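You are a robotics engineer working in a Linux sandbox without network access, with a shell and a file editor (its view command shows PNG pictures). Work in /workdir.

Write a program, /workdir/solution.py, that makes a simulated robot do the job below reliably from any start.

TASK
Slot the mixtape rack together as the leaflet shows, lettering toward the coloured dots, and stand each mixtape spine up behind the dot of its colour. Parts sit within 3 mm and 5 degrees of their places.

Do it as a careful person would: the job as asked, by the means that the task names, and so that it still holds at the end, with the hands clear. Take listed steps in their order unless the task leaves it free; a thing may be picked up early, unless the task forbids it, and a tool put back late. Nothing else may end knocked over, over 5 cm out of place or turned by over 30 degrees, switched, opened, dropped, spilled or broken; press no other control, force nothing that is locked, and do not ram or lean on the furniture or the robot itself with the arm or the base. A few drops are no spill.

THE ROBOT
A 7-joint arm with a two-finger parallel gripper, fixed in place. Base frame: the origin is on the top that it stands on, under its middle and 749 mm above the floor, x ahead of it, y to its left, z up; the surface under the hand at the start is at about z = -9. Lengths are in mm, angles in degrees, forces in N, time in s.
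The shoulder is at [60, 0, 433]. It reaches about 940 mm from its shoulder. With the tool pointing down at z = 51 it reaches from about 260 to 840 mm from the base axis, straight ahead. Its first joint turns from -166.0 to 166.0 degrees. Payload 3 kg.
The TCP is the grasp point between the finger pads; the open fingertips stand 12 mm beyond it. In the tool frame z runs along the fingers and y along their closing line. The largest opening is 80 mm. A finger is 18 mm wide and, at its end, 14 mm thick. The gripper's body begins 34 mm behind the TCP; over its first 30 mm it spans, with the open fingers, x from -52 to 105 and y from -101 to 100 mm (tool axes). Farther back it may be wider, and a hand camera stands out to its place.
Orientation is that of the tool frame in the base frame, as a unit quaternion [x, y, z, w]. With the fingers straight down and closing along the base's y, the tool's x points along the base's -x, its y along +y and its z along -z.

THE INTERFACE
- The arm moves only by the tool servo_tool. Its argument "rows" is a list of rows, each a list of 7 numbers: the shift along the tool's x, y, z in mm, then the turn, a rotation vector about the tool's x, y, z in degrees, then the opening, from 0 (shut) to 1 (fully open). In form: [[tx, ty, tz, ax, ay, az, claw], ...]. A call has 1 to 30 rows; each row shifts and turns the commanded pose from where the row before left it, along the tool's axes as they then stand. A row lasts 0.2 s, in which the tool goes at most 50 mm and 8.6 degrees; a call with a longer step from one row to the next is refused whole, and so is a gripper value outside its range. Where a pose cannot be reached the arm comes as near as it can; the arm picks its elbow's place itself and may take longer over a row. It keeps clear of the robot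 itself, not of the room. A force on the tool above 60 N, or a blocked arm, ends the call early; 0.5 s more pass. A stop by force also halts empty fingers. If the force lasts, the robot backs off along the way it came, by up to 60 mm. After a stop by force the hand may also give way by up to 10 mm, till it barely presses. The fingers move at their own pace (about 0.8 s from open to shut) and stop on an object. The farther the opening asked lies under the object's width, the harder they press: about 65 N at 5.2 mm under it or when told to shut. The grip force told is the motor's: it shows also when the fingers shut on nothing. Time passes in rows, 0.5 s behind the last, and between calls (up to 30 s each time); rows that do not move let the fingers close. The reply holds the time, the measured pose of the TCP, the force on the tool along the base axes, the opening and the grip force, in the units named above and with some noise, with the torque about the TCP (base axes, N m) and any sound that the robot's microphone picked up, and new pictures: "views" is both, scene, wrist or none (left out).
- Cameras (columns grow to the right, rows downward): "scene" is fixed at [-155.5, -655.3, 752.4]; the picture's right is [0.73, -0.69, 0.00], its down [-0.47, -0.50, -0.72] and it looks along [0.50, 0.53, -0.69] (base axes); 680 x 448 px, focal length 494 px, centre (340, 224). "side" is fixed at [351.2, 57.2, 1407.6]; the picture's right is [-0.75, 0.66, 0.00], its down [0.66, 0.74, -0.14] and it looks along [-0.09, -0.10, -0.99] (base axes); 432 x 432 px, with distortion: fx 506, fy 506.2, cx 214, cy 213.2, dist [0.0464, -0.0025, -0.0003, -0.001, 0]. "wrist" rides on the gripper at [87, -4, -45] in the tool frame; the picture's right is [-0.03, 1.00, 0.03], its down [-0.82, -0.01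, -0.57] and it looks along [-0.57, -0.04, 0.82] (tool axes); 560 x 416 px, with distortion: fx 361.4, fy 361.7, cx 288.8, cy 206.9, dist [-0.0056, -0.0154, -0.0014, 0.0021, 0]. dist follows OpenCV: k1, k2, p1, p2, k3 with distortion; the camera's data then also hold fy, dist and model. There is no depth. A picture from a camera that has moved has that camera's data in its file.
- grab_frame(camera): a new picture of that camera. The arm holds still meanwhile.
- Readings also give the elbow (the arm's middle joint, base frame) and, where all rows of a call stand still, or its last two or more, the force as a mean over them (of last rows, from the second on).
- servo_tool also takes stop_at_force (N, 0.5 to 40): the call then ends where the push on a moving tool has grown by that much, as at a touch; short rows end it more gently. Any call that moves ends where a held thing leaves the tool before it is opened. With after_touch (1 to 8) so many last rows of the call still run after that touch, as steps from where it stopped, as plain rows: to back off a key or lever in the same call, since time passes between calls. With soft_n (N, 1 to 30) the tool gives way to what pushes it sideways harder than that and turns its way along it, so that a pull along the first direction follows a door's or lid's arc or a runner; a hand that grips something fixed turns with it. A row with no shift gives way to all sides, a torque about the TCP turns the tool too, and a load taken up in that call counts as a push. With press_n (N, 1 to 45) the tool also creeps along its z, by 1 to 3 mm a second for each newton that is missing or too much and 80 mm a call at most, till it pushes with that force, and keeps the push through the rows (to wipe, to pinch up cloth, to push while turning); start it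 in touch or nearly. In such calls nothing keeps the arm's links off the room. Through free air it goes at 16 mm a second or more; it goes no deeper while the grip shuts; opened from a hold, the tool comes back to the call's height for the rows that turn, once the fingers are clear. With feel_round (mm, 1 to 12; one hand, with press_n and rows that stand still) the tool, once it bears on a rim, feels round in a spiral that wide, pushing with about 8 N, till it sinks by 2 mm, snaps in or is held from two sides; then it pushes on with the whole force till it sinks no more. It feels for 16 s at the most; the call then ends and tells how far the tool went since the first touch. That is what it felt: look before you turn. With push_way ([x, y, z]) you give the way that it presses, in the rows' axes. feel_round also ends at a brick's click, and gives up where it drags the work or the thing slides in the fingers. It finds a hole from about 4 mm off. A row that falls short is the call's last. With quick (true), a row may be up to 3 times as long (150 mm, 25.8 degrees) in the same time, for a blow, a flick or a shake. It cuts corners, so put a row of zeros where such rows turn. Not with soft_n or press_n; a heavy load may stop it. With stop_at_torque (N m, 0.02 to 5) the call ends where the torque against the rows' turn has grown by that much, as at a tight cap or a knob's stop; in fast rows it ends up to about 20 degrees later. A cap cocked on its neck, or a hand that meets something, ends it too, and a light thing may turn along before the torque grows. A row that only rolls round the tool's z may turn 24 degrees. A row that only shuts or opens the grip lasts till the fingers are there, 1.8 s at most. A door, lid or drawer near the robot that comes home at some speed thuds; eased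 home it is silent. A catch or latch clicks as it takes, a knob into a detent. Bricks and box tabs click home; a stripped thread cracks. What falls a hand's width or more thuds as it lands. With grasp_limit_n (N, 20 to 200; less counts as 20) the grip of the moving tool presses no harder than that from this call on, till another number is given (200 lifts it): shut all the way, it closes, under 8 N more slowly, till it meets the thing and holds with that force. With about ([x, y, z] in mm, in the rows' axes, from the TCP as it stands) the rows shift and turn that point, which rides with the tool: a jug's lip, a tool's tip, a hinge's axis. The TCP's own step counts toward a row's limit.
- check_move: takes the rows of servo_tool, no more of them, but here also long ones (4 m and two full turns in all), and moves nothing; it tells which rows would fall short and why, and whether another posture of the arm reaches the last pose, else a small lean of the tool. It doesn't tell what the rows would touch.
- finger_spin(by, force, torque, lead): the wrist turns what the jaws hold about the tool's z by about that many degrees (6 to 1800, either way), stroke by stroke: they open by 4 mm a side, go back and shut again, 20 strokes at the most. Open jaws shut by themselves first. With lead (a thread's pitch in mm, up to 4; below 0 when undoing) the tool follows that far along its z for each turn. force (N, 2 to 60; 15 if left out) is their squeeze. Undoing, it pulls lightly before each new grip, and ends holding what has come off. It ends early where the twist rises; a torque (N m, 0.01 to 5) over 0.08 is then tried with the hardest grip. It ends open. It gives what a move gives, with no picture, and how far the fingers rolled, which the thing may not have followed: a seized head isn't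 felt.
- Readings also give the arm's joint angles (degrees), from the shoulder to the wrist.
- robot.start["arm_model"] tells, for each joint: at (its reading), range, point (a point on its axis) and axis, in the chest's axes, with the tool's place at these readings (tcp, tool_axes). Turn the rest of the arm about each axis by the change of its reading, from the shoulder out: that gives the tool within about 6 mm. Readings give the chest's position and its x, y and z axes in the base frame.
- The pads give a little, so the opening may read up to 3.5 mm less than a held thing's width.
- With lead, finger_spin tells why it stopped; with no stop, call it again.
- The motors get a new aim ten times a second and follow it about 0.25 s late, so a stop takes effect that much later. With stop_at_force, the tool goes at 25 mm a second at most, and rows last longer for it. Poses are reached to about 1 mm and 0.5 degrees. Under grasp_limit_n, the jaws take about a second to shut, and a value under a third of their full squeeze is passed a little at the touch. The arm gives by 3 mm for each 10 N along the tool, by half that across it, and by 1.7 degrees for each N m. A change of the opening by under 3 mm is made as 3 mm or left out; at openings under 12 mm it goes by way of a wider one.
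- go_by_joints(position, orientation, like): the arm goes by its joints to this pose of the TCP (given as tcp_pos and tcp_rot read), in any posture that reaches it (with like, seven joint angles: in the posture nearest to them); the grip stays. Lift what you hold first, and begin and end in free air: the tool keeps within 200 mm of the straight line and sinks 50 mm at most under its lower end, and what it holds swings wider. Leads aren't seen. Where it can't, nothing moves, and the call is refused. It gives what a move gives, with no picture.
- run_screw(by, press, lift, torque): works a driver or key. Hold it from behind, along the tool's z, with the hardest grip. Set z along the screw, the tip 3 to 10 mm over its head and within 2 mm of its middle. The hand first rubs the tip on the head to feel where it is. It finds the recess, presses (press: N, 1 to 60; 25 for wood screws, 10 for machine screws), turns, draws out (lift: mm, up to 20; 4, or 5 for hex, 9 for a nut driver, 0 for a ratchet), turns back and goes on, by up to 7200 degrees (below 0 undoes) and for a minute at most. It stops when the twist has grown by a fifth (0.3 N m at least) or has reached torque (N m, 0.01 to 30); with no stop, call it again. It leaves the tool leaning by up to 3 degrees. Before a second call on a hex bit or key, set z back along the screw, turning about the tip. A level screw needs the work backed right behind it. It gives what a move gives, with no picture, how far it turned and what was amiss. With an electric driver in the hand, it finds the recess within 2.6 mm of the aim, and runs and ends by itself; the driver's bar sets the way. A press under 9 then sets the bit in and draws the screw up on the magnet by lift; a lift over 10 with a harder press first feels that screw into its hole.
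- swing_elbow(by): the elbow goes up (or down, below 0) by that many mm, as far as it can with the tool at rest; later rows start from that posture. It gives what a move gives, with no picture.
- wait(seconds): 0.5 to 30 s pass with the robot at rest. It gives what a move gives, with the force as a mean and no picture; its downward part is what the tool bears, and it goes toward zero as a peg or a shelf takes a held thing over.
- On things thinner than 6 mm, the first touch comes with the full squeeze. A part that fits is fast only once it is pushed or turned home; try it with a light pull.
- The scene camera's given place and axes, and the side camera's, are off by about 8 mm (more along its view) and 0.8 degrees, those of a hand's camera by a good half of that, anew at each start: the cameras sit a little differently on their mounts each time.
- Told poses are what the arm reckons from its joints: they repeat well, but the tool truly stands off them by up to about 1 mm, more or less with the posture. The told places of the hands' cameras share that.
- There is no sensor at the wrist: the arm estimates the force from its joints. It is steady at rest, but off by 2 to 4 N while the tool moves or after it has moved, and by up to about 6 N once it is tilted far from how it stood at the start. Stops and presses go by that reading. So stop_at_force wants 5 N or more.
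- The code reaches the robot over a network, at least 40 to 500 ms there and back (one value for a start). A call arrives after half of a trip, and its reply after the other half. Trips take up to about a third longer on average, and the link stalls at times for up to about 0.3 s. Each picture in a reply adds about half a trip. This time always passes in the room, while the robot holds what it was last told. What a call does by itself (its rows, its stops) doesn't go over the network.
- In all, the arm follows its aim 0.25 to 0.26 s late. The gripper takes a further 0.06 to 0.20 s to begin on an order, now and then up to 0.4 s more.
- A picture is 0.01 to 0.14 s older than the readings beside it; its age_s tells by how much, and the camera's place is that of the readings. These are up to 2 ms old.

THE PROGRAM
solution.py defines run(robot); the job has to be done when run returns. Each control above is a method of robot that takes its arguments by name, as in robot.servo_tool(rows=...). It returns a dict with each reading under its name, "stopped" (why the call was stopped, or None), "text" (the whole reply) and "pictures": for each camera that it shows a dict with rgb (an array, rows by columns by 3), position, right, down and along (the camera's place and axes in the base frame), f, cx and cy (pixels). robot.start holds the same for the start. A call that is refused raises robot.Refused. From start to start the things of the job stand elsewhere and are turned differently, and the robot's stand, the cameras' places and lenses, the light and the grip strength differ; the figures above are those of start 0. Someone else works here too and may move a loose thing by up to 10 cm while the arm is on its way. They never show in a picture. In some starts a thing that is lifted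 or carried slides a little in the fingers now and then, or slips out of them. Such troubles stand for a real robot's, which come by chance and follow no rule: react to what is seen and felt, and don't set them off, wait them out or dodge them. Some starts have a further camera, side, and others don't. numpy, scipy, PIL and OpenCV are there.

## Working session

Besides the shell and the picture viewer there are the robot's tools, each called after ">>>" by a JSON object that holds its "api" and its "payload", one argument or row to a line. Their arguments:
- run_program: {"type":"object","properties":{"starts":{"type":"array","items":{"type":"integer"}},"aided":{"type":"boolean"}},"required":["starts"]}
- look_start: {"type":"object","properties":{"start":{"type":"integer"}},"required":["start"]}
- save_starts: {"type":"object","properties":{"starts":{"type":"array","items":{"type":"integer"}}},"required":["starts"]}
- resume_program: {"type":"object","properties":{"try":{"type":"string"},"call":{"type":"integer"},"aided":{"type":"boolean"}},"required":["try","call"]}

Start 0 reads:
time_s: 0.0
tcp_pos: [470.7, -116.3, 316.4]
tcp_rot: [0.0, 1.0, 0.0, -0.001]
force: [0.0, 0.0, 0.0]
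wrist_torque: [0.0, 0.0, 0.0]
gripper_width: 80.2
gripper_force: 0.1
joint angles: [14.0, -11.9, -30.5, 149.1, -9.1, 41.6, -9.2]
elbow: [73.9, -39.8, 757.0]
chest position: [-0.0, -0.0, 432.9]
chest axes: [[1.0, 0.0002, 0.0], [-0.0002, 1.0, 0.0], [0.0, 0.0, 1.0]]
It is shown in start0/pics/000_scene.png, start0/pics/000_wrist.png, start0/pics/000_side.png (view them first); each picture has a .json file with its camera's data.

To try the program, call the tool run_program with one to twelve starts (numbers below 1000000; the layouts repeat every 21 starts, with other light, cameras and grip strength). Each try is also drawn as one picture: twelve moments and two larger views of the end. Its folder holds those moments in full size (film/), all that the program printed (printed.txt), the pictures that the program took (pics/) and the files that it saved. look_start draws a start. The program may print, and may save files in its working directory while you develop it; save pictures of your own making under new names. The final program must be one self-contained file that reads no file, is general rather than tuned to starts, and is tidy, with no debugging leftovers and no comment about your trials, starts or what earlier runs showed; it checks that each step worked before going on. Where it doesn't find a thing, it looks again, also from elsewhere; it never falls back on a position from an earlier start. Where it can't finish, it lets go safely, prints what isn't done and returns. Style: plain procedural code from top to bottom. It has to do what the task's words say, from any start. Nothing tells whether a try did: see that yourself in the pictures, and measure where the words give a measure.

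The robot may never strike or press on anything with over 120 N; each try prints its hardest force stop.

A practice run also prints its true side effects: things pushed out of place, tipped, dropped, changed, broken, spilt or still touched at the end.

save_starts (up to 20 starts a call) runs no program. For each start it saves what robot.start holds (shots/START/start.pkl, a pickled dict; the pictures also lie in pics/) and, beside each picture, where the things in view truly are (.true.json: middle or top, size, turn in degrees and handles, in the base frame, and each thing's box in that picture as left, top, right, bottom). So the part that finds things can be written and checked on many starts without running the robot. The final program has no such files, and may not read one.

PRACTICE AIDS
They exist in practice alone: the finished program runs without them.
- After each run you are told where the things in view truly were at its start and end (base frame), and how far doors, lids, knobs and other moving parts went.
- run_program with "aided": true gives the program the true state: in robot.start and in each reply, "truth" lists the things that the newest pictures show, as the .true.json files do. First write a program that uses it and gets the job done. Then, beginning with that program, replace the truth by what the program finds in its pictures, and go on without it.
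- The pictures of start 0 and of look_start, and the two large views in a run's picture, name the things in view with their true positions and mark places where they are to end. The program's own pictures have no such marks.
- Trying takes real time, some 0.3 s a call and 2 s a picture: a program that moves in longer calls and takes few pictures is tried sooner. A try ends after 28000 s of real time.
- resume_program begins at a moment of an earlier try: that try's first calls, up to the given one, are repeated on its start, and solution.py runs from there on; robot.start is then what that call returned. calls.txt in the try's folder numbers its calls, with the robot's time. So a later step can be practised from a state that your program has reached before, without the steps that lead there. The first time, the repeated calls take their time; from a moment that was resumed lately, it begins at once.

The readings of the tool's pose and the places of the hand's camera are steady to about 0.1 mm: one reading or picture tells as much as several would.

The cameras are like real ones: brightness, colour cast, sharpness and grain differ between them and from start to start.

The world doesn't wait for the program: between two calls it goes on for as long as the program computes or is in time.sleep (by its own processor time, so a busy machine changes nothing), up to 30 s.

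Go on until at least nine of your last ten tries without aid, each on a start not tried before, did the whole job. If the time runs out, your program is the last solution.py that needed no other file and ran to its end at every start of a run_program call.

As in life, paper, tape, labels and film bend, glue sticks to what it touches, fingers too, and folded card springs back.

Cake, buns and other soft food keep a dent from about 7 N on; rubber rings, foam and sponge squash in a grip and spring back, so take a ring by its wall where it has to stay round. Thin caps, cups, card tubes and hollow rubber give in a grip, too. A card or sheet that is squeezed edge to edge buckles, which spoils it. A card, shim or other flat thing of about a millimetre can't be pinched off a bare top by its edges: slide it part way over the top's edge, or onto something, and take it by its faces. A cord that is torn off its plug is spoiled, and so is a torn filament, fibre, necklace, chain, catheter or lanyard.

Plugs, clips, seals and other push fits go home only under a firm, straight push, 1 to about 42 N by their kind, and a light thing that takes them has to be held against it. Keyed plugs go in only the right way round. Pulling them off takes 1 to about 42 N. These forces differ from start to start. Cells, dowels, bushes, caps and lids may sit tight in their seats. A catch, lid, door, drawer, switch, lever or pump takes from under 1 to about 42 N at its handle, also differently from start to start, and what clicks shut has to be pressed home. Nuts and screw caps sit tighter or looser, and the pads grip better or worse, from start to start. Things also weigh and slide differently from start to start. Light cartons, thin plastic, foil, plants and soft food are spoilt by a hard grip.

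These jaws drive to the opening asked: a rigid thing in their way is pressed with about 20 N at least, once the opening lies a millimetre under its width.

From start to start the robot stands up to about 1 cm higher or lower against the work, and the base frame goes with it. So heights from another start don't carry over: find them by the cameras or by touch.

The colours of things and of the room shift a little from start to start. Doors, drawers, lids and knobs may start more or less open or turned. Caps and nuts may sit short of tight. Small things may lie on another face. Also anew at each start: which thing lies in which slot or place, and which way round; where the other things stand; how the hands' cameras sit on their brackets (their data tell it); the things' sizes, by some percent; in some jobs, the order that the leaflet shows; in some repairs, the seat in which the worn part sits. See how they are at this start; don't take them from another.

```bash
cd /workdir; ls -laR . | head -50; cat start0/pics/*.json; nproc; free -g
```

```text
.:
total 16
drwxr-xr-x  4 agent agent 4096 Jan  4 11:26 .
drwxr-xr-x 22 root  root  4096 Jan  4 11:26 ..
drwxr-xr-x  2 agent agent 4096 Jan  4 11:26 pics
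drwxr-xr-x  3 agent agent 4096 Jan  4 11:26 start0

./pics:
total 8
drwxr-xr-x 2 agent agent 4096 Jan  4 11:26 .
drwxr-xr-x 4 agent agent 4096 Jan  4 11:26 ..

./start0:
total 12
drwxr-xr-x 3 agent agent 4096 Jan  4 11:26 .
drwxr-xr-x 4 agent agent 4096 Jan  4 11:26 ..
drwxr-xr-x 2 agent agent 4096 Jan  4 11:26 pics

./start0/pics:
total 1224
drwxr-xr-x 2 agent agent   4096 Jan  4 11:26 .
drwxr-xr-x 3 agent agent   4096 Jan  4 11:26 ..
-rw-r--r-- 1 agent agent    196 Jan  1  1970 000_scene.json
-rw-r--r-- 1 agent agent 561894 Jan  1  1970 000_scene.png
-rw-r--r-- 1 agent agent    274 Jan  1  1970 000_side.json
-rw-r--r-- 1 agent agent 340662 Jan  1  1970 000_side.png
-rw-r--r-- 1 agent agent    275 Jan  1  1970 000_wrist.json
-rw-r--r-- 1 agent agent 323584 Jan  1  1970 000_wrist.png
{"position": [-155.5, -655.3, 752.4], "right": [0.7274, -0.6862, 0.0], "down": [-0.4726, -0.5011, -0.7249], "along": [0.4974, 0.5273, -0.6888], "f": 493.8, "cx": 340.0, "cy": 224.0, "age_s": 0.03}{"position": [351.2, 57.2, 1407.6], "right": [-0.7487, 0.6629, 0.0], "down": [0.6565, 0.7414, -0.1393], "along": [-0.0924, -0.1043, -0.9902], "f": 506.0, "cx": 214.0, "cy": 213.2, "fy": 506.2, "dist": [0.0464, -0.0025, -0.0003, -0.001, 0], "model": "radial", "age_s": 0.024}{"position": [384.3, -119.8, 362.4], "right": [0.027, 0.9993, -0.026], "down": [0.8234, -0.0075, 0.5675], "along": [0.5669, -0.0367, -0.823], "f": 361.4, "cx": 288.8, "cy": 206.9, "fy": 361.7, "dist": [-0.0056, -0.0154, -0.0014, 0.0021, 0], "model": "radial", "age_s": 0.022}2
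               total        used        free      shared  buff/cache   available
Mem:               3           0           3           0           0           3
Swap:              0           0           0
```

View /workdir/start0/pics/000_scene.png

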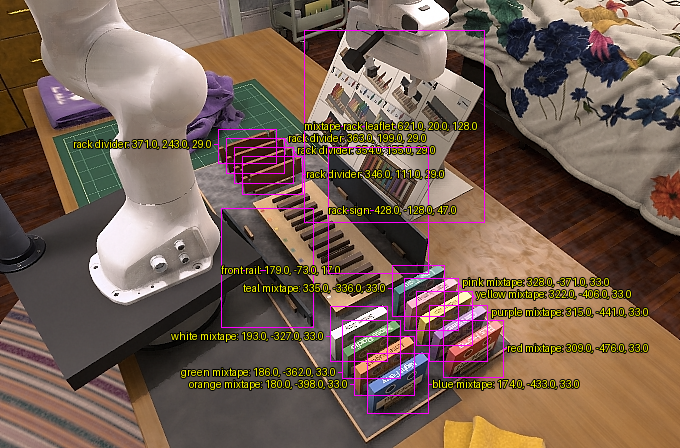

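View /workdir/start0/pics/000_wrist.png

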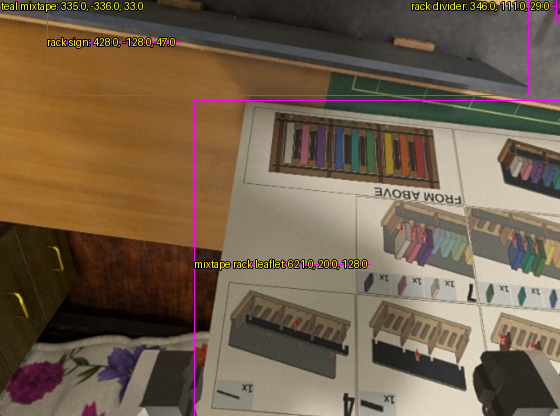

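View /workdir/start0/pics/000_side.png

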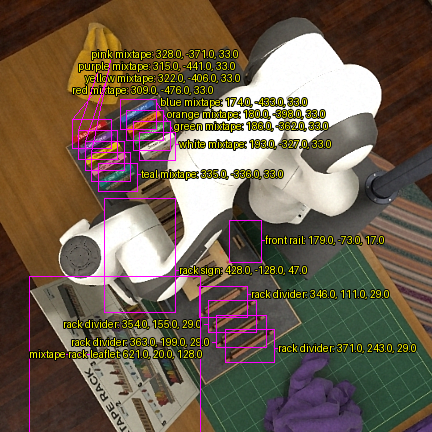

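>>> {"api": "save_starts", "payload": {
  "starts": [0,1,2,3,4,5,6,7,8,9]
}}

```text
shots/0: start.pkl, pics/000_scene.true.json, pics/000_wrist.true.json, pics/000_side.true.json
shots/1: start.pkl, pics/000_scene.true.json, pics/000_wrist.true.json, pics/000_side.true.json
shots/2: start.pkl, pics/000_scene.true.json, pics/000_wrist.true.json, pics/000_side.true.json
shots/3: start.pkl, pics/000_scene.true.json, pics/000_wrist.true.json, pics/000_side.true.json
shots/4: start.pkl, pics/000_scene.true.json, pics/000_wrist.true.json, pics/000_side.true.json
start 5: the simulator could not run this start; take another
shots/6: start.pkl, pics/000_scene.true.json, pics/000_wrist.true.json, pics/000_side.true.json
shots/7: start.pkl, pics/000_scene.true.json, pics/000_wrist.true.json, pics/000_side.true.json
shots/8: start.pkl, pics/000_scene.true.json, pics/000_wrist.true.json, pics/000_side.true.json
shots/9: start.pkl, pics/000_scene.true.json, pics/000_wrist.true.json, pics/000_side.true.json
```

```bash
cd /workdir; ls -R shots | head -40; cat shots/0/pics/*scene.true.json
```

```text
shots:
0
1
2
3
4
6
7
8
9

shots/0:
pics
start.pkl

shots/0/pics:
000_scene.json
000_scene.png
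000_scene.true.json
000_side.json
000_side.png
000_side.true.json
000_wrist.json
000_wrist.png
000_wrist.true.json

shots/1:
pics
start.pkl

shots/1/pics:
000_scene.json
000_scene.png
000_scene.true.json
000_side.json
000_side.png
000_side.true.json
000_wrist.json
000_wrist.png
000_wrist.true.json
{"time_s": 0.0, "things": [{"name": "rack divider", "centre": [371.0, 243.0, 29.0], "size": [146.0, 8.0, 57.0], "yaw": 169.0, "tilt": 0, "foot_top_z": [0.0, 57.0], "box": [218, 129, 276, 163]}, {"name": "rack divider", "centre": [363.0, 199.0, 29.0], "size": [146.0, 8.0, 57.0], "yaw": 169.0, "tilt": 0, "foot_top_z": [0.0, 57.0], "box": [226, 138, 284, 173]}, {"name": "rack divider", "centre": [354.0, 155.0, 29.0], "size": [146.0, 8.0, 57.0], "yaw": 169.0, "tilt": 0, "foot_top_z": [0.0, 57.0], "box": [234, 147, 293, 183]}, {"name": "rack divider", "centre": [346.0, 111.0, 29.0], "size": [146.0, 8.0, 57.0], "yaw": 169.0, "tilt": 0, "foot_top_z": [0.0, 57.0], "box": [242, 156, 302, 194]}, {"name": "front rail", "centre": [179.0, -73.0, 17.0], "size": [347.0, 6.0, 34.0], "yaw": 83.0, "tilt": 0, "foot_top_z": [0.0, 34.0], "box": [221, 208, 313, 327]}, {"name": "rack sign", "centre": [428.0, -128.0, 47.0], "size": [347.0, 6.0, 94.0], "yaw": 79.0, "tilt": 0, "foot_top_z": [0.0, 94.0], "box": [328, 147, 428, 273]}, {"name": "red mixtape", "centre": [309.0, -476.0, 33.0], "size": [102.0, 16.0, 66.0], "yaw": 169.0, "tilt": 0, "foot_top_z": [0.0, 66.0], "box": [443, 320, 503, 377]}, {"name": "orange mixtape", "centre": [180.0, -398.0, 33.0], "size": [102.0, 16.0, 66.0], "yaw": 169.0, "tilt": 0, "foot_top_z": [0.0, 66.0], "box": [354, 336, 414, 395]}, {"name": "yellow mixtape", "centre": [322.0, -406.0, 33.0], "size": [102.0, 16.0, 66.0], "yaw": 169.0, "tilt": 0, "foot_top_z": [0.0, 66.0],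 "box": [416, 291, 472, 345]}, {"name": "green mixtape", "centre": [186.0, -362.0, 33.0], "size": [102.0, 16.0, 66.0], "yaw": 169.0, "tilt": 0, "foot_top_z": [0.0, 66.0], "box": [342, 320, 400, 378]}, {"name": "teal mixtape", "centre": [335.0, -336.0, 33.0], "size": [102.0, 16.0, 66.0], "yaw": 169.0, "tilt": 0, "foot_top_z": [0.0, 66.0], "box": [392, 265, 444, 316]}, {"name": "blue mixtape", "centre": [174.0, -433.0, 33.0], "size": [102.0, 16.0, 66.0], "yaw": 169.0, "tilt": 0, "foot_top_z": [0.0, 66.0], "box": [367, 353, 428, 413]}, {"name": "purple mixtape", "centre": [315.0, -441.0, 33.0], "size": [102.0, 16.0, 66.0], "yaw": 169.0, "tilt": 0, "foot_top_z": [0.0, 66.0], "box": [429, 305, 487, 361]}, {"name": "pink mixtape", "centre": [328.0, -371.0, 33.0], "size": [102.0, 16.0, 66.0], "yaw": 169.0, "tilt": 0, "foot_top_z": [0.0, 66.0], "box": [404, 278, 458, 330]}, {"name": "white mixtape", "centre": [193.0, -327.0, 33.0], "size": [102.0, 16.0, 66.0], "yaw": 168.0, "tilt": 0, "foot_top_z": [0.0, 66.0], "box": [330, 306, 387, 361]}, {"name": "mixtape rack leaflet", "centre": [621.0, 20.0, 128.0], "size": [434.0, 199.0, 274.0], "yaw": -98.0, "tilt": 0, "foot_top_z": [-9.0, 265.0], "box": [304, 30, 484, 222]}]}
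```

```bash
cd /workdir; mkdir -p tmp; cat > tmp/mont.py <<'E'
import cv2,sys,numpy as np
def mont(files,out,cols=2,scale=1.0):
    ims=[cv2.imread(f) if isinstance(f,str) else f for f in files]
    ims=[cv2.resize(i,None,fx=scale,fy=scale,interpolation=cv2.INTER_CUBIC if scale>1 else cv2.INTER_AREA) for i in ims]
    h=max(i.shape[0] for i in ims);w=max(i.shape[1] for i in ims)
    rows=(len(ims)+cols-1)//cols
    M=np.zeros((rows*h,cols*w,3),np.uint8)
    for k,i in enumerate(ims):
        r,c=divmod(k,cols);M[r*h:r*h+i.shape[0],c*w:c*w+i.shape[1]]=i
    cv2.imwrite(out,M)
if __name__=='__main__':
    mont(sys.argv[4:],sys.argv[1],int(sys.argv[2]),float(sys.argv[3]))
E
python3 -c "
import cv2,pickle
i=cv2.imread('shots/0/pics/000_scene.png')
cv2.imwrite('tmp/a.png',cv2.resize(i[20:448,190:540],None,fx=3,fy=3,interpolation=cv2.INTER_CUBIC))
s=pickle.load(open('shots/0/start.pkl','rb'))
for k,v in s.items():
    if k!='pictures': print(k,v)
print({k:list(v.keys()) for k,v in s['pictures'].items()})
"
python3 tmp/mont.py tmp/b.png 2 1 shots/{1,2,3,4,6,7}/pics/000_scene.png; python3 -V; python3 -c "import cv2,scipy,numpy;print(cv2.__version__,scipy.__version__,numpy.__version__)"; pip list 2>/dev/null
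```

```text
stopped None
text time_s: 0.0
tcp_pos: [470.7, -116.3, 316.4]
tcp_rot: [0.0, 1.0, 0.0, -0.001]
force: [0.0, 0.0, 0.0]
wrist_torque: [0.0, 0.0, 0.0]
gripper_width: 80.2
gripper_force: 0.1
joint angles: [14.0, -11.9, -30.5, 149.1, -9.1, 41.6, -9.2]
elbow: [73.9, -39.8, 757.0]
chest position: [-0.0, -0.0, 432.9]
chest axes: [[1.0, 0.0002, 0.0], [-0.0002, 1.0, 0.0], [0.0, 0.0, 1.0]]
time_s 0.0
tcp_pos [470.7, -116.3, 316.4]
tcp_rot [0.0, 1.0, 0.0, -0.001]
force [0.0, 0.0, 0.0]
wrist_torque [0.0, 0.0, 0.0]
gripper_width 80.2
gripper_force 0.1
joint angles [14.0, -11.9, -30.5, 149.1, -9.1, 41.6, -9.2]
elbow [73.9, -39.8, 757.0]
chest position [-0.0, -0.0, 432.9]
chest axes [[1.0, 0.0002, 0.0], [-0.0002, 1.0, 0.0], [0.0, 0.0, 1.0]]
arm_model {'at': [13.99, -11.88, -30.49, 149.11, -9.06, 41.58, -9.15], 'range': [[-164.0, 164.0], [-99.0, 99.0], [-164.0, 164.0], [6.0, 174.0], [-164.0, 164.0], [-33.0, 179.0], [-209.0, 119.0]], 'point': [[60.0, 0.0, 0.0], [60.0, 0.0, 0.0], [-3.1, -15.7, 309.3], [74.5, -39.5, 323.9], [384.0, -102.6, 90.4], [384.0, -102.6, 90.4], [470.7, -116.5, -16.7]], 'axis': [[0.0, 0.0, 1.0], [-0.2417, 0.9704, 0.0], [-0.1998, -0.0498, 0.9786], [0.2735, 0.9562, 0.1045], [0.6545, -0.1054, -0.7487], [0.1592, 0.9873, 0.0001], [-0.001, 0.0003, -1.0]], 'slides': [False, False, False, False, False, False, False], 'tcp': [470.6, -116.5, -116.7], 'tool_axes': [[-1.0, 0.0001, 0.001], [0.0001, 1.0, 0.0003], [-0.001, 0.0003, -1.0]]}
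{'scene': ['position', 'right', 'down', 'along', 'f', 'cx', 'cy', 'age_s', 'rgb'], 'wrist': ['position', 'right', 'down', 'along', 'f', 'cx', 'cy', 'fy', 'dist', 'model', 'age_s', 'rgb'], 'side': ['position', 'right', 'down', 'along', 'f', 'cx', 'cy', 'fy', 'dist', 'model', 'age_s', 'rgb']}
Python 3.13.15
4.12.0 1.16.1 2.3.5
```

View /workdir/tmp/a.png

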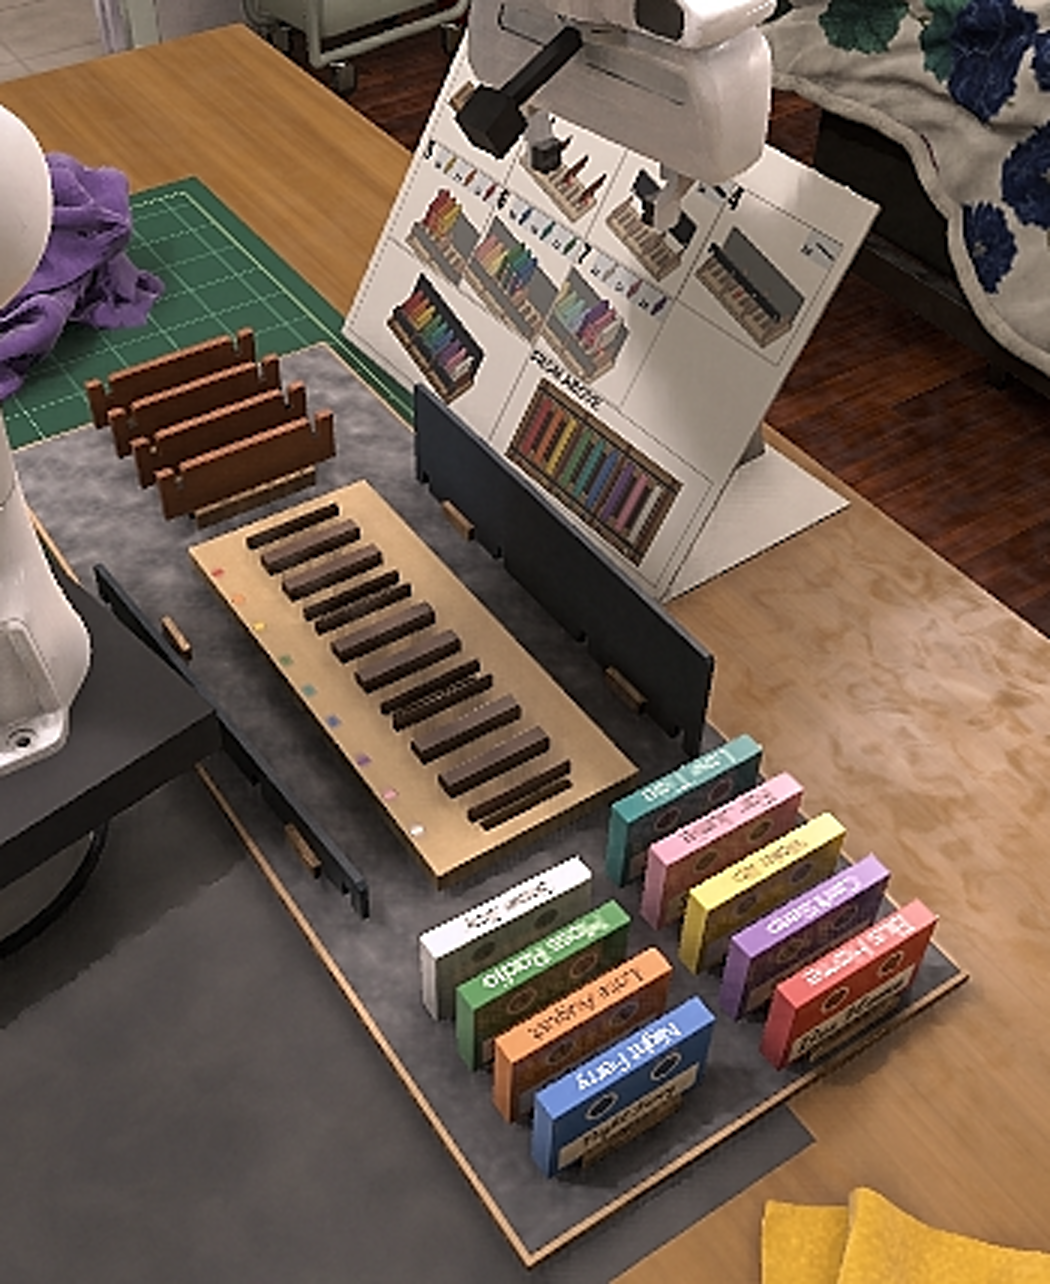

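View /workdir/tmp/b.png

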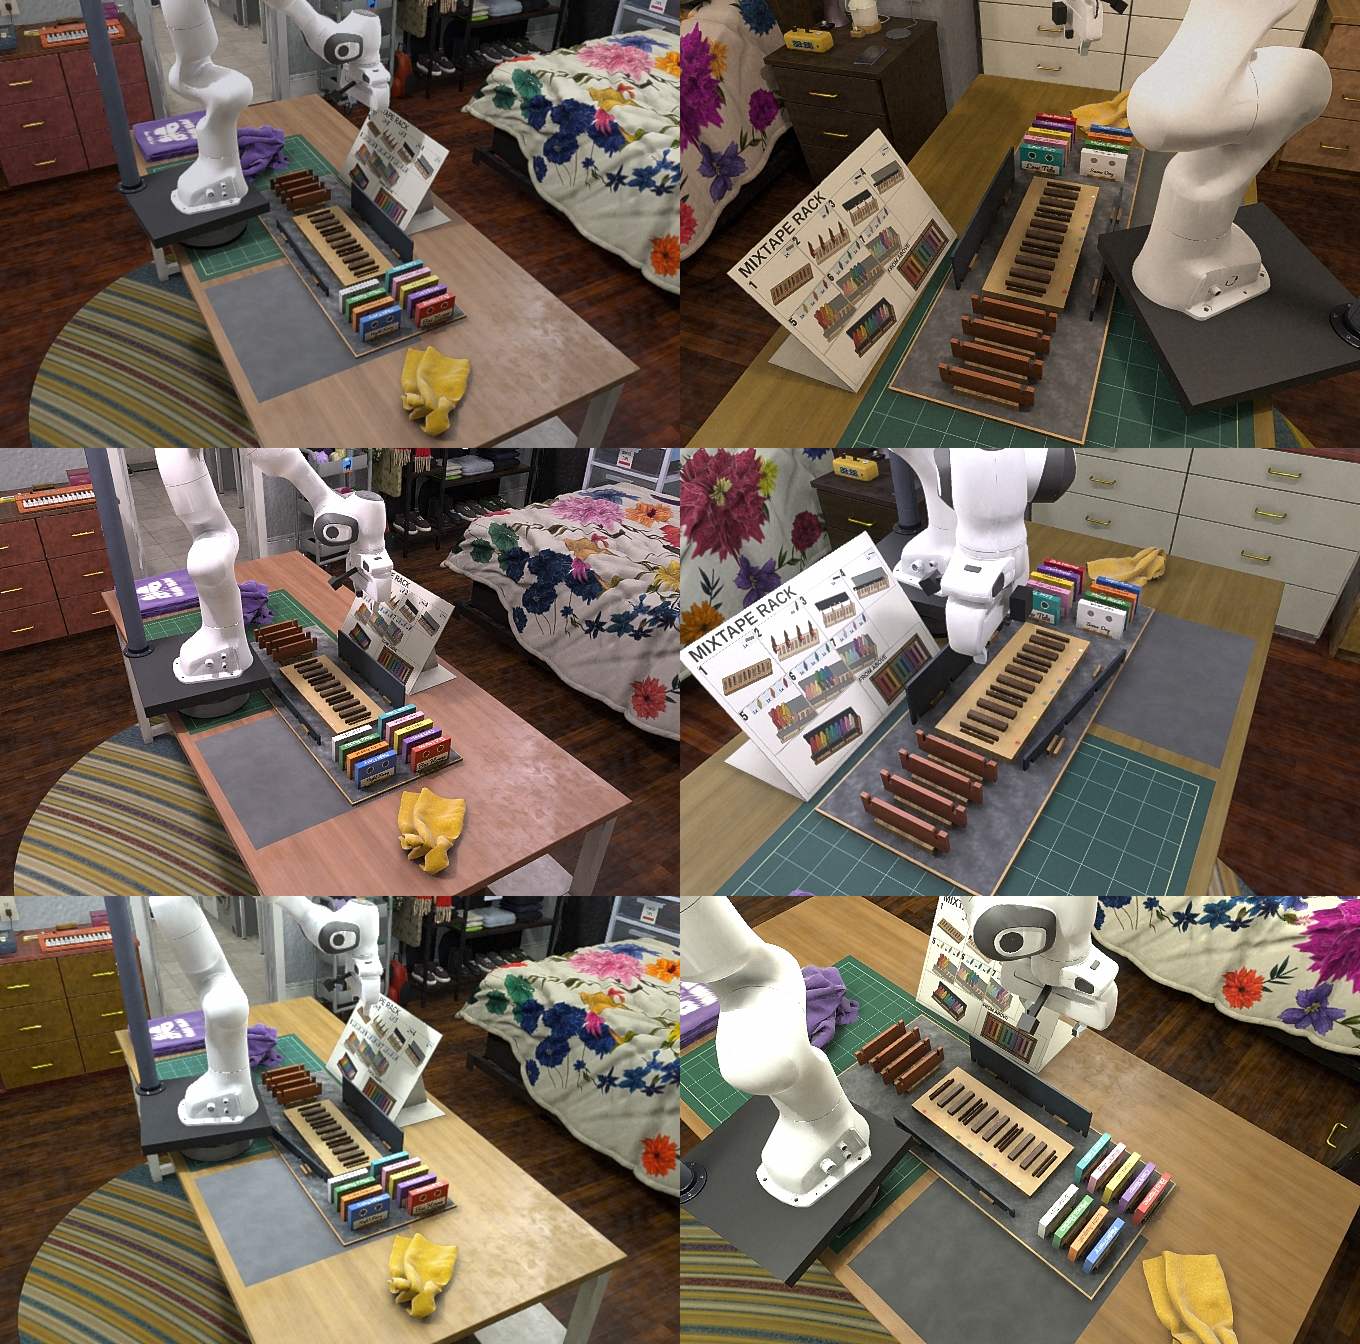

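>>> {"api": "save_starts", "payload": {
  "starts": [10,11,12,13,14,15,16,17,18,19,20,21,26]
}}

```text
shots/10: start.pkl, pics/000_scene.true.json, pics/000_wrist.true.json, pics/000_side.true.json
shots/11: start.pkl, pics/000_scene.true.json, pics/000_wrist.true.json, pics/000_side.true.json
shots/12: start.pkl, pics/000_scene.true.json, pics/000_wrist.true.json, pics/000_side.true.json
shots/13: start.pkl, pics/000_scene.true.json, pics/000_wrist.true.json, pics/000_side.true.json
shots/14: start.pkl, pics/000_scene.true.json, pics/000_wrist.true.json, pics/000_side.true.json
shots/15: start.pkl, pics/000_scene.true.json, pics/000_wrist.true.json, pics/000_side.true.json
start 16: the simulator could not run this start; take another
shots/17: start.pkl, pics/000_scene.true.json, pics/000_wrist.true.json, pics/000_side.true.json
shots/18: start.pkl, pics/000_scene.true.json, pics/000_wrist.true.json, pics/000_side.true.json
shots/19: start.pkl, pics/000_scene.true.json, pics/000_wrist.true.json, pics/000_side.true.json
shots/20: start.pkl, pics/000_scene.true.json, pics/000_wrist.true.json, pics/000_side.true.json
shots/21: start.pkl, pics/000_scene.true.json, pics/000_wrist.true.json, pics/000_side.true.json
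shots/26: start.pkl, pics/000_scene.true.json, pics/000_wrist.true.json, pics/000_side.true.json
```

```bash
cd /workdir; cat > tmp/summ.py <<'E'
import json,glob,os,pickle,numpy as np
for s in sorted(int(x) for x in os.listdir('shots')):
    st=pickle.load(open(f'shots/{s}/start.pkl','rb'))
    T={}
    for f in glob.glob(f'shots/{s}/pics/*.true.json'):
        for t in json.load(open(f))['things']:
            T[(t['name'],tuple(t['centre']))]=t
    print('==',s,st['tcp_pos'],st['tcp_rot'],list(st['pictures']),st['joint angles'], st['pictures']['wrist']['rgb'].shape,st['pictures']['wrist']['f'])
    print('  ',' | '.join(f"{k[0].replace(' mixtape','').replace('rack ','')[:7]} {[int(v) for v in t['centre']]} {int(t['yaw'])}" for k,t in T.items()))
    print('   ',{k[0].split()[-1]:t['size'] for k,t in T.items()})
E
python3 tmp/summ.py
```

```text
== 0 [470.7, -116.3, 316.4] [0.0, 1.0, 0.0, -0.001] ['scene', 'wrist', 'side'] [14.0, -11.9, -30.5, 149.1, -9.1, 41.6, -9.2] (416, 560, 3) 361.4
   divider [371, 243, 29] 169 | divider [363, 199, 29] 169 | divider [354, 155, 29] 169 | divider [346, 111, 29] 169 | front r [179, -73, 17] 83 | sign [428, -128, 47] 79 | red [309, -476, 33] 169 | orange [180, -398, 33] 169 | yellow [322, -406, 33] 169 | green [186, -362, 33] 169 | teal [335, -336, 33] 169 | blue [174, -433, 33] 169 | purple [315, -441, 33] 169 | pink [328, -371, 33] 169 | white [193, -327, 33] 168 | mixtape [621, 20, 128] -98
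    {'divider': [146.0, 8.0, 57.0], 'rail': [347.0, 6.0, 34.0], 'sign': [347.0, 6.0, 94.0], 'mixtape': [102.0, 16.0, 66.0], 'leaflet': [434.0, 199.0, 274.0]}
== 1 [466.3, -133.7, 312.5] [-0.002, 1.0, -0.002, -0.002] ['scene', 'wrist', 'side'] [24.9, -13.2, -44.1, 148.9, -14.2, 41.7, -7.9] (416, 560, 3) 360.8
   divider [313, 48, 29] 174 | divider [309, 3, 29] 174 | divider [304, -43, 29] -5 | divider [300, -89, 29] 174 | front r [152, -299, 17] 84 | sign [404, -324, 48] 84 | red [313, -688, 33] 174 | orange [176, -620, 33] 174 | yellow [320, -616, 33] 174 | green [179, -584, 33] 174 | teal [328, -543, 33] 174 | blue [172, -656, 33] 174 | purple [317, -652, 33] -6 | pink [324, -579, 33] 174 | white [183, -547, 33] 174 | mixtape [567, -162, 117] -94
    {'divider': [149.0, 8.0, 58.0], 'rail': [354.0, 6.0, 34.0], 'sign': [354.0, 6.0, 96.0], 'mixtape': [104.0, 16.0, 67.0], 'leaflet': [403.0, 185.0, 254.0]}
== 2 [61.8, -533.7, 295.4] [0.0, 1.0, 0.0, 0.0] ['scene', 'wrist', 'side'] [-88.9, 8.4, -0.9, 129.7, 0.2, 41.9, -90.0] (416, 560, 3) 447.6Traceback (most recent call last):
  File "/workdir/tmp/summ.py", line 9, in <module>
    print('  ',' | '.join(f"{k[0].replace(' mixtape','').replace('rack ','')[:7]} {[int(v) for v in t['centre']]} {int(t['yaw'])}" for k,t in T.items()))
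               ~~~~~~~~~~^^^^^^^^^^^^^^^^^^^^^^^^^^^^^^^^^^^^^^^^^^^^^^^^^^^^^^^^^^^^^^^^^^^^^^^^^^^^^^^^^^^^^^^^^^^^^^^^^^^^^^^^^^^^^^^^^^^^^^^^^^^^^^^
  File "/workdir/tmp/summ.py", line 9, in <genexpr>
    print('  ',' | '.join(f"{k[0].replace(' mixtape','').replace('rack ','')[:7]} {[int(v) for v in t['centre']]} {int(t['yaw'])}" for k,t in T.items()))
                                                                                                                       ~^^^^^^^
KeyError: 'yaw'
```

```bash
cd /workdir; cat > tmp/summ.py <<'E'
import json,glob,os,pickle,numpy as np
for s in sorted(int(x) for x in os.listdir('shots')):
    st=pickle.load(open(f'shots/{s}/start.pkl','rb'))
    T={}
    for f in glob.glob(f'shots/{s}/pics/*.true.json'):
        for t in json.load(open(f))['things']:
            if 'yaw' in t: T[(t['name'],tuple(t['centre']))]=t
    w=st['pictures']['wrist']
    from scipy.spatial.transform import Rotation as R
    Rm=R.from_quat(st['tcp_rot']).as_matrix()
    print('==',s,st['tcp_pos'],[int(j) for j in st['joint angles']], w['f'], np.round(Rm.T@(np.array(w['position'])-st['tcp_pos'])), np.round(Rm.T@w['along'],2),np.round(Rm.T@w['right'],2))
    L=list(T.values())
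    d=[t for t in L if 'divider' in t['name']]
    g=lambda n:[t for t in L if n in t['name']][0]
    sg=g('sign');fr=g('rail')
    a=np.radians(d[0]['yaw']);u=np.array([np.cos(a),np.sin(a)])
    if u@(np.array(sg['centre'][:2])-fr['centre'][:2])<0:u=-u
    v=np.array([-u[1],u[0]]);ya=np.degrees(np.arctan2(u[1],u[0]))
    o=np.mean([t['centre'][:2] for t in d],0)-v*280
    print('  o',o.round(),'yaw',round(ya),d[0]['size'],sg['size'],g('red mix')['size'],d[0]['foot_top_z'],g('leaflet')['size'])
    print('  ',' '.join(f"{t['name'].replace(' mixtape','').replace('rack ','')[:3]}({(np.array(t['centre'][:2])-o)@u:.0f},{(np.array(t['centre'][:2])-o)@v:.0f},{(t['yaw']-ya+90+45)%360-135:.0f})" for t in L if any(x in t['name'] for x in ('rack','rail','mixtape'))))
E
python3 tmp/summ.py
```

```text
== 0 [470.7, -116.3, 316.4] [14, -11, -30, 149, -9, 41, -9] 361.4 [ 86.  -4. -46.] [-0.57 -0.04  0.82] [-0.03  1.    0.03]
  o [305. -98.] yaw -11 [146.0, 8.0, 57.0] [347.0, 6.0, 94.0] [102.0, 16.0, 66.0] [0.0, 57.0] [434.0, 199.0, 274.0]
   div(-0,347,180) div(0,302,180) div(-0,258,180) div(0,213,180) fro(-128,0,94) sig(126,-6,90) red(76,-370,180) ora(-66,-318,180) yel(75,-299,180) gre(-66,-282,180) tea(75,-228,180) blu(-65,-354,180) pur(75,-335,180) pin(75,-264,180) whi(-66,-246,179) mix(288,176,-87)
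== 1 [466.3, -133.7, 312.5] [24, -13, -44, 148, -14, 41, -7] 360.8 [ 87.  -5. -48.] [-0.62  0.04  0.79] [0.09 1.   0.02]
  o [ 277. -299.] yaw -6 [149.0, 8.0, 58.0] [354.0, 6.0, 96.0] [104.0, 16.0, 67.0] [0.0, 58.0] [403.0, 185.0, 254.0]
   div(-1,349,180) div(0,303,180) div(-0,257,1) div(1,211,180) fro(-125,-13,90) sig(129,-12,90) red(76,-383,180) ora(-67,-330,180) yel(76,-311,180) gre(-68,-294,180) tea(76,-238,180) blu(-67,-366,180) pur(76,-347,0) pin(76,-274,180) whi(-68,-257,180) mix(274,166,-88)
== 2 [61.8, -533.7, 295.4] [-88, 8, 0, 129, 0, 41, -90] 447.6 [ 87.   3. -47.] [-0.58 -0.05  0.81] [-0.08  1.    0.01]Traceback (most recent call last):
  File "/workdir/tmp/summ.py", line 20, in <module>
    print('  o',o.round(),'yaw',round(ya),d[0]['size'],sg['size'],g('red mix')['size'],d[0]['foot_top_z'],g('leaflet')['size'])
                                                                                                          ~^^^^^^^^^^^
  File "/workdir/tmp/summ.py", line 14, in <lambda>
    g=lambda n:[t for t in L if n in t['name']][0]
               ~~~~~~~~~~~~~~~~~~~~~~~~~~~~~~~~^^^
IndexError: list index out of range
```

```bash
cd /workdir; grep -o '{"name": "mixtape rack leaflet"[^}]*}' shots/2/pics/*.true.json; sed -i "s/,g('leaflet')\['size'\])/)/" tmp/summ.py; python3 tmp/summ.py
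```

```text
== 0 [470.7, -116.3, 316.4] [14, -11, -30, 149, -9, 41, -9] 361.4 [ 86.  -4. -46.] [-0.57 -0.04  0.82] [-0.03  1.    0.03]
  o [305. -98.] yaw -11 [146.0, 8.0, 57.0] [347.0, 6.0, 94.0] [102.0, 16.0, 66.0] [0.0, 57.0]
   div(-0,347,180) div(0,302,180) div(-0,258,180) div(0,213,180) fro(-128,0,94) sig(126,-6,90) red(76,-370,180) ora(-66,-318,180) yel(75,-299,180) gre(-66,-282,180) tea(75,-228,180) blu(-65,-354,180) pur(75,-335,180) pin(75,-264,180) whi(-66,-246,179) mix(288,176,-87)
== 1 [466.3, -133.7, 312.5] [24, -13, -44, 148, -14, 41, -7] 360.8 [ 87.  -5. -48.] [-0.62  0.04  0.79] [0.09 1.   0.02]
  o [ 277. -299.] yaw -6 [149.0, 8.0, 58.0] [354.0, 6.0, 96.0] [104.0, 16.0, 67.0] [0.0, 58.0]
   div(-1,349,180) div(0,303,180) div(-0,257,1) div(1,211,180) fro(-125,-13,90) sig(129,-12,90) red(76,-383,180) ora(-67,-330,180) yel(76,-311,180) gre(-68,-294,180) tea(76,-238,180) blu(-67,-366,180) pur(76,-347,0) pin(76,-274,180) whi(-68,-257,180) mix(274,166,-88)
== 2 [61.8, -533.7, 295.4] [-88, 8, 0, 129, 0, 41, -90] 447.6 [ 87.   3. -47.] [-0.58 -0.05  0.81] [-0.08  1.    0.01]
  o [ 221. -219.] yaw -32 [153.0, 8.0, 60.0] [362.0, 6.0, 98.0] [107.0, 17.0, 68.0] [3.0, 63.0]
   div(-1,350,180) div(0,304,180) div(0,257,180) div(0,209,180) fro(-126,-21,90) sig(132,-18,90) red(79,-398,180) ora(-68,-344,181) yel(79,-324,180) gre(-69,-307,180) tea(78,-250,180) blu(-68,-382,180) pur(79,-362,180) pin(78,-287,180) whi(-68,-270,180)
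== 3 [418.5, -164.8, 297.3] [-24, -13, 0, 155, 0, 37, -24] 380.9 [ 92.   2. -49.] [-0.53 -0.01  0.85] [-0.    1.    0.01]
  o [ 303. -141.] yaw 5 [153.0, 8.0, 60.0] [363.0, 6.0, 98.0] [107.0, 17.0, 69.0] [9.0, 68.0]
   div(1,351,180) div(-5,303,180) div(2,256,180) div(2,209,181) fro(-126,-21,90) sig(133,-19,90) red(80,-401,180) ora(-68,-346,180) yel(80,-325,180) gre(-68,-309,180) tea(79,-251,180) blu(-67,-383,180) pur(79,-364,180) pin(79,-288,180) whi(-68,-271,180) tap(4,-21,-90)
== 4 [307.6, -375.3, 268.5] [-56, 0, 0, 146, 0, 33, -56] 432.2 [ 93.   2. -49.] [-0.62 -0.06  0.78] [-0.1   0.99 -0.01]
  o [ 281. -228.] yaw 173 [155.0, 8.0, 61.0] [368.0, 6.0, 99.0] [108.0, 17.0, 70.0] [1.0, 61.0]
   div(0,352,180) div(0,303,180) div(-0,256,180) div(-0,209,180) fro(-131,-24,81) sig(131,-24,90) red(75,-410,180) ora(-74,-354,180) yel(75,-334,180) gre(-74,-315,180) tea(75,-259,0) blu(-74,-391,180) pur(75,-372,180) pin(66,-297,180) whi(-75,-278,180) tap(0,-24,-90)
== 6 [450.9, 40.7, 353.5] [3, -20, 2, 153, 1, 47, 5] 362.8 [ 94.  -5. -49.] [-0.56  0.02  0.83] [ 0.    1.   -0.02]
  o [316. -95.] yaw 10 [151.0, 8.0, 59.0] [359.0, 6.0, 97.0] [106.0, 16.0, 68.0] [9.0, 68.0]
   div(-0,350,180) div(-0,303,1) div(0,257,180) div(0,210,180) fro(-127,-14,100) sig(130,-16,90) red(86,-392,180) ora(-70,-338,1) yel(76,-319,180) gre(-70,-302,180) tea(62,-245,180) blu(-69,-375,180) pur(76,-356,180) pin(76,-282,180) whi(-70,-264,0) mix(283,184,-90)
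== 7 [371.6, -314.3, 332.7] [-45, -9, 0, 145, 0, 44, -45] 369.2 [ 85.  -1. -49.] [-0.51 -0.04  0.86] [0.03 1.   0.06]
  o [ 293. -213.] yaw -9 [148.0, 8.0, 58.0] [352.0, 6.0, 95.0] [104.0, 16.0, 67.0] [7.0, 65.0]
   div(-2,349,180) div(6,302,181) div(-2,258,180) div(-2,211,180) fro(-127,-11,90) sig(125,-11,90) red(72,-380,180) ora(-72,-326,181) yel(71,-308,180) gre(-71,-290,180) tea(71,-235,180) blu(-72,-362,180) pur(71,-343,180) pin(71,-271,-1) whi(-72,-254,180) tap(-1,-10,-90)
== 8 [194.4, -508.9, 325.5] [-75, 4, 0, 130, 0, 45, -75] 393.1 [ 90.   3. -50.] [-0.6 -0.   0.8] [-0.03  1.   -0.02]
  o [ 252. -238.] yaw -13 [151.0, 8.0, 59.0] [357.0, 6.0, 97.0] [105.0, 16.0, 68.0] [6.0, 65.0]
   div(-1,349,180) div(-0,303,180) div(0,257,180) div(1,210,180) fro(-126,-16,90) sig(130,-15,90) red(76,-389,180) ora(-69,-336,180) yel(76,-316,180) gre(-69,-299,180) tea(76,-243,180) blu(-69,-372,180) pur(76,-353,180) pin(76,-280,180) whi(-69,-262,180) tap(2,-15,-90)
== 9 [301.4, -320.8, 326.3] [-53, -15, 0, 153, 0, 42, -53] 381.4 [ 85.   3. -48.] [-0.56 -0.02  0.83] [-0.08  1.   -0.03]
  o [ 347. -159.] yaw 12 [156.0, 8.0, 61.0] [369.0, 6.0, 100.0] [109.0, 17.0, 70.0] [5.0, 65.0]
   div(-0,351,180) div(0,304,180) div(0,256,180) div(0,208,180) fro(-130,-26,90) sig(132,-25,90) red(77,-412,180) ora(-73,-356,180) yel(76,-337,180) gre(-82,-318,180) tea(76,-261,180) blu(-73,-394,180) pur(77,-374,180) pin(76,-299,180) whi(-73,-280,180) tap(1,-25,-90)
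== 10 [539.6, 37.0, 273.2] [3, 3, 1, 140, 0, 35, 4] 391.2 [ 86.   1. -51.] [-0.49  0.04  0.87] [0.09 1.   0.  ]
  o [ 296. -269.] yaw 177 [153.0, 8.0, 60.0] [364.0, 6.0, 98.0] [107.0, 17.0, 69.0] [6.0, 66.0]
   div(2,350,180) div(2,303,180) div(-5,257,180) div(1,209,180) fro(-130,-20,90) sig(129,-21,90) red(70,-402,180) ora(-77,-346,180) yel(71,-328,180) gre(-76,-308,180) tea(71,-253,180) blu(-77,-383,180) pur(70,-365,180) pin(71,-291,180) whi(-76,-270,180)
== 11 [73.5, -460.6, 361.9] [-87, -9, 0, 140, 0, 49, -88] 435.8 [ 85.   3. -48.] [-0.63  0.01  0.78] [ 0.    1.   -0.02]
  o [ 276. -403.] yaw -7 [151.0, 8.0, 59.0] [358.0, 6.0, 97.0] [106.0, 16.0, 68.0] [9.0, 68.0]
   div(-2,350,180) div(-1,303,180) div(-1,257,180) div(4,210,180) fro(-130,-21,-82) sig(126,-17,90) red(70,-392,180) ora(-76,-337,180) yel(70,-319,180) gre(-75,-299,180) tea(70,-245,180) blu(-75,-373,180) pur(70,-355,180) pin(70,-281,180) whi(-76,-263,180) tap(-2,-16,-90)
== 12 [390.0, -206.1, 294.0] [-32, -13, 0, 156, 0, 36, -32] 399.3 [ 89.   3. -49.] [-0.59 -0.    0.81] [-0.03  1.   -0.02]
  o [ 314. -158.] yaw 5 [146.0, 7.0, 57.0] [346.0, 6.0, 93.0] [102.0, 16.0, 65.0] [3.0, 60.0]
   div(1,347,180) div(-0,303,180) div(-0,258,179) div(-0,213,180) fro(-126,-5,90) sig(121,-7,89) red(65,-368,180) ora(-74,-315,180) yel(67,-298,180) gre(-74,-279,181) tea(67,-227,-1) blu(-74,-350,180) pur(66,-333,180) pin(67,-262,180) whi(-73,-244,180) tap(-2,-6,-90)
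== 13 [335.5, 407.5, 291.9] [54, 2, 1, 138, 0, 39, 56] 351.7 [ 91.   4. -50.] [-0.6  -0.03  0.8 ] [0.04 1.   0.07]
  o [544.  42.] yaw 129 [147.0, 8.0, 57.0] [348.0, 6.0, 94.0] [103.0, 16.0, 66.0] [7.0, 64.0]
   div(2,348,180) div(-1,303,180) div(-1,257,180) div(-0,212,180) fro(-124,-8,90) sig(124,-8,90) red(72,-373,180) ora(-70,-320,180) yel(71,-302,180) gre(-70,-284,180) tea(72,-230,180) blu(-69,-355,180) pur(66,-337,-1) pin(71,-266,180) whi(-70,-248,180) mix(283,70,-88)
== 14 [483.7, 31.4, 256.7] [3, -2, 1, 151, 0, 30, 3] 349.9 [ 92.   5. -52.] [-0.56  0.01  0.83] [0.06 1.   0.03]
  o [336.   1.] yaw 3 [153.0, 8.0, 60.0] [363.0, 6.0, 98.0] [107.0, 17.0, 69.0] [4.0, 64.0]
   div(-0,351,180) div(0,304,180) div(-0,257,180) div(0,209,180) fro(-127,-28,99) sig(130,-20,90) red(74,-402,180) ora(-73,-346,180) yel(74,-327,179) gre(-73,-309,180) tea(74,-253,180) blu(-73,-383,180) pur(74,-365,180) pin(74,-290,180) whi(-73,-271,0) mix(295,106,-90)
== 15 [416.0, -249.1, 347.9] [14, -19, -49, 145, -19, 48, -20] 365.8 [ 91.   2. -46.] [-0.62 -0.07  0.78] [-0.12  0.99 -0.01]
  o [ 278. -124.] yaw -14 [154.0, 8.0, 60.0] [366.0, 6.0, 99.0] [108.0, 17.0, 69.0] [1.0, 61.0]
   div(1,351,180) div(0,304,180) div(-1,256,180) div(-0,209,180) fro(-131,-22,90) sig(130,-23,90) red(72,-406,180) ora(-76,-349,180) yel(73,-332,180) gre(-76,-312,180) tea(73,-256,180) blu(-76,-387,180) pur(72,-369,180) pin(73,-293,180) whi(-76,-275,180) tap(-1,-22,-90)
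== 17 [273.4, -354.2, 312.1] [-58, -12, 0, 151, 0, 40, -58] 403.2 [ 88.   1. -47.] [-0.51  0.03  0.86] [-0.06  1.   -0.06]
  o [ 304. -103.] yaw -6 [148.0, 8.0, 58.0] [352.0, 6.0, 95.0] [104.0, 16.0, 67.0] [4.0, 62.0]
   div(0,348,180) div(0,303,180) div(-0,257,180) div(-0,212,180) fro(-126,-11,90) sig(125,-12,90) red(70,-380,180) ora(-73,-326,180) yel(70,-309,180) gre(-79,-290,180) tea(70,-237,180) blu(-73,-362,180) pur(70,-345,180) pin(71,-273,180) whi(-72,-253,180) tap(-0,-12,-90)
== 18 [443.5, -73.4, 257.7] [-10, -7, 0, 157, 0, 29, -10] 411.2 [ 94.   3. -51.] [-0.5  -0.02  0.87] [-0.    1.    0.02]
  o [ 302. -165.] yaw -1 [148.0, 8.0, 58.0] [351.0, 6.0, 95.0] [103.0, 16.0, 66.0] [1.0, 59.0]
   div(0,348,180) div(0,303,180) div(-0,257,180) div(-0,212,180) fro(-126,-9,90) sig(124,-11,90) red(68,-378,180) ora(-74,-323,180) yel(69,-306,180) gre(-74,-287,180) tea(69,-234,1) blu(-73,-359,180) pur(68,-342,179) pin(69,-270,180) whi(-73,-251,180) mix(280,106,-87)
== 19 [435.3, -123.5, 259.0] [-18, -7, 0, 156, 0, 30, -18] 394.7 [ 90.   1. -52.] [-0.53 -0.06  0.85] [-0.07  1.    0.03]
  o [336. -87.] yaw 14 [150.0, 8.0, 59.0] [357.0, 6.0, 96.0] [105.0, 16.0, 67.0] [0.0, 59.0]
   div(6,350,180) div(-2,303,181) div(-2,257,181) div(-1,210,181) fro(-127,-16,91) sig(128,-14,91) red(76,-388,181) ora(-69,-335,181) yel(76,-315,181) gre(-69,-298,181) tea(75,-242,181) blu(-68,-372,181) pur(76,-352,181) pin(76,-279,181) whi(-70,-261,181) tap(0,-15,-89)
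== 20 [490.8, -181.1, 261.5] [-21, 3, -1, 143, 0, 33, -22] 387.8 [ 90.  -6. -47.] [-0.54 -0.02  0.84] [0.   1.   0.02]
  o [ 309. -266.] yaw -180 [150.0, 8.0, 59.0] [356.0, 6.0, 96.0] [105.0, 16.0, 67.0] [5.0, 64.0]
   div(1,349,180) div(-5,303,180) div(1,257,1) div(2,210,180) fro(-123,-16,90) sig(131,-14,90) red(79,-387,181) ora(-66,-334,180) yel(78,-314,180) gre(-66,-297,180) tea(78,-241,180) blu(-66,-370,180) pur(79,-351,180) pin(71,-278,180) whi(-66,-261,180) tap(4,-15,-90)
== 21 [553.4, 43.6, 266.0] [4, 6, 0, 138, 0, 35, 5] 355.3 [ 87.   3. -50.] [-0.57  0.05  0.82] [ 0.05  1.   -0.03]
  o [305. -98.] yaw -11 [146.0, 8.0, 57.0] [347.0, 6.0, 94.0] [102.0, 16.0, 66.0] [0.0, 57.0]
   div(-1,347,180) div(-0,302,180) div(1,258,180) div(0,213,180) fro(-129,0,94) sig(126,-6,90) red(76,-370,180) ora(-66,-319,180) yel(75,-299,180) gre(-66,-282,180) tea(75,-228,180) blu(-65,-354,180) pur(75,-335,180) pin(74,-264,180) whi(-67,-246,179) mix(287,176,-87)
== 26 [48.9, -424.3, 295.7] [-91, -8, 0, 150, 0, 37, -91] 378.0 [ 89.  -5. -49.] [-0.54 -0.06  0.84] [-0.01  1.    0.07]
  o [ 239. -208.] yaw -31 [154.0, 8.0, 60.0] [365.0, 6.0, 99.0] [107.0, 17.0, 69.0] [5.0, 65.0]
   div(1,351,180) div(-0,304,180) div(0,256,180) div(-1,209,180) fro(-130,-22,90) sig(130,-22,90) red(74,-404,180) ora(-74,-348,180) yel(74,-329,180) gre(-80,-311,180) tea(74,-255,180) blu(-74,-386,180) pur(75,-366,180) pin(74,-292,180) whi(-73,-273,180) tap(0,-21,-90)
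```

>>> {"api": "look_start", "payload": {
  "start": 4
}}

```text
time_s: 0.0
tcp_pos: [307.6, -375.3, 268.5]
tcp_rot: [0.0, 1.0, 0.0, 0.0]
force: [0.0, 0.0, 0.0]
wrist_torque: [0.0, 0.0, 0.0]
gripper_width: 79.9
gripper_force: 0.1
joint angles: [-56.7, -0.4, 0.1, 146.8, 0.0, 33.6, -56.6]
elbow: [104.0, -67.1, 749.9]
chest position: [-0.1, -0.2, 433.1]
chest axes: [[1.0, 0.0002, 0.0], [-0.0002, 1.0, 0.0], [0.0, 0.0, 1.0]]
pictures: runs/003_start4/pics/000_scene.png, runs/003_start4/pics/000_wrist.png, runs/003_start4/pics/000_side.png
```

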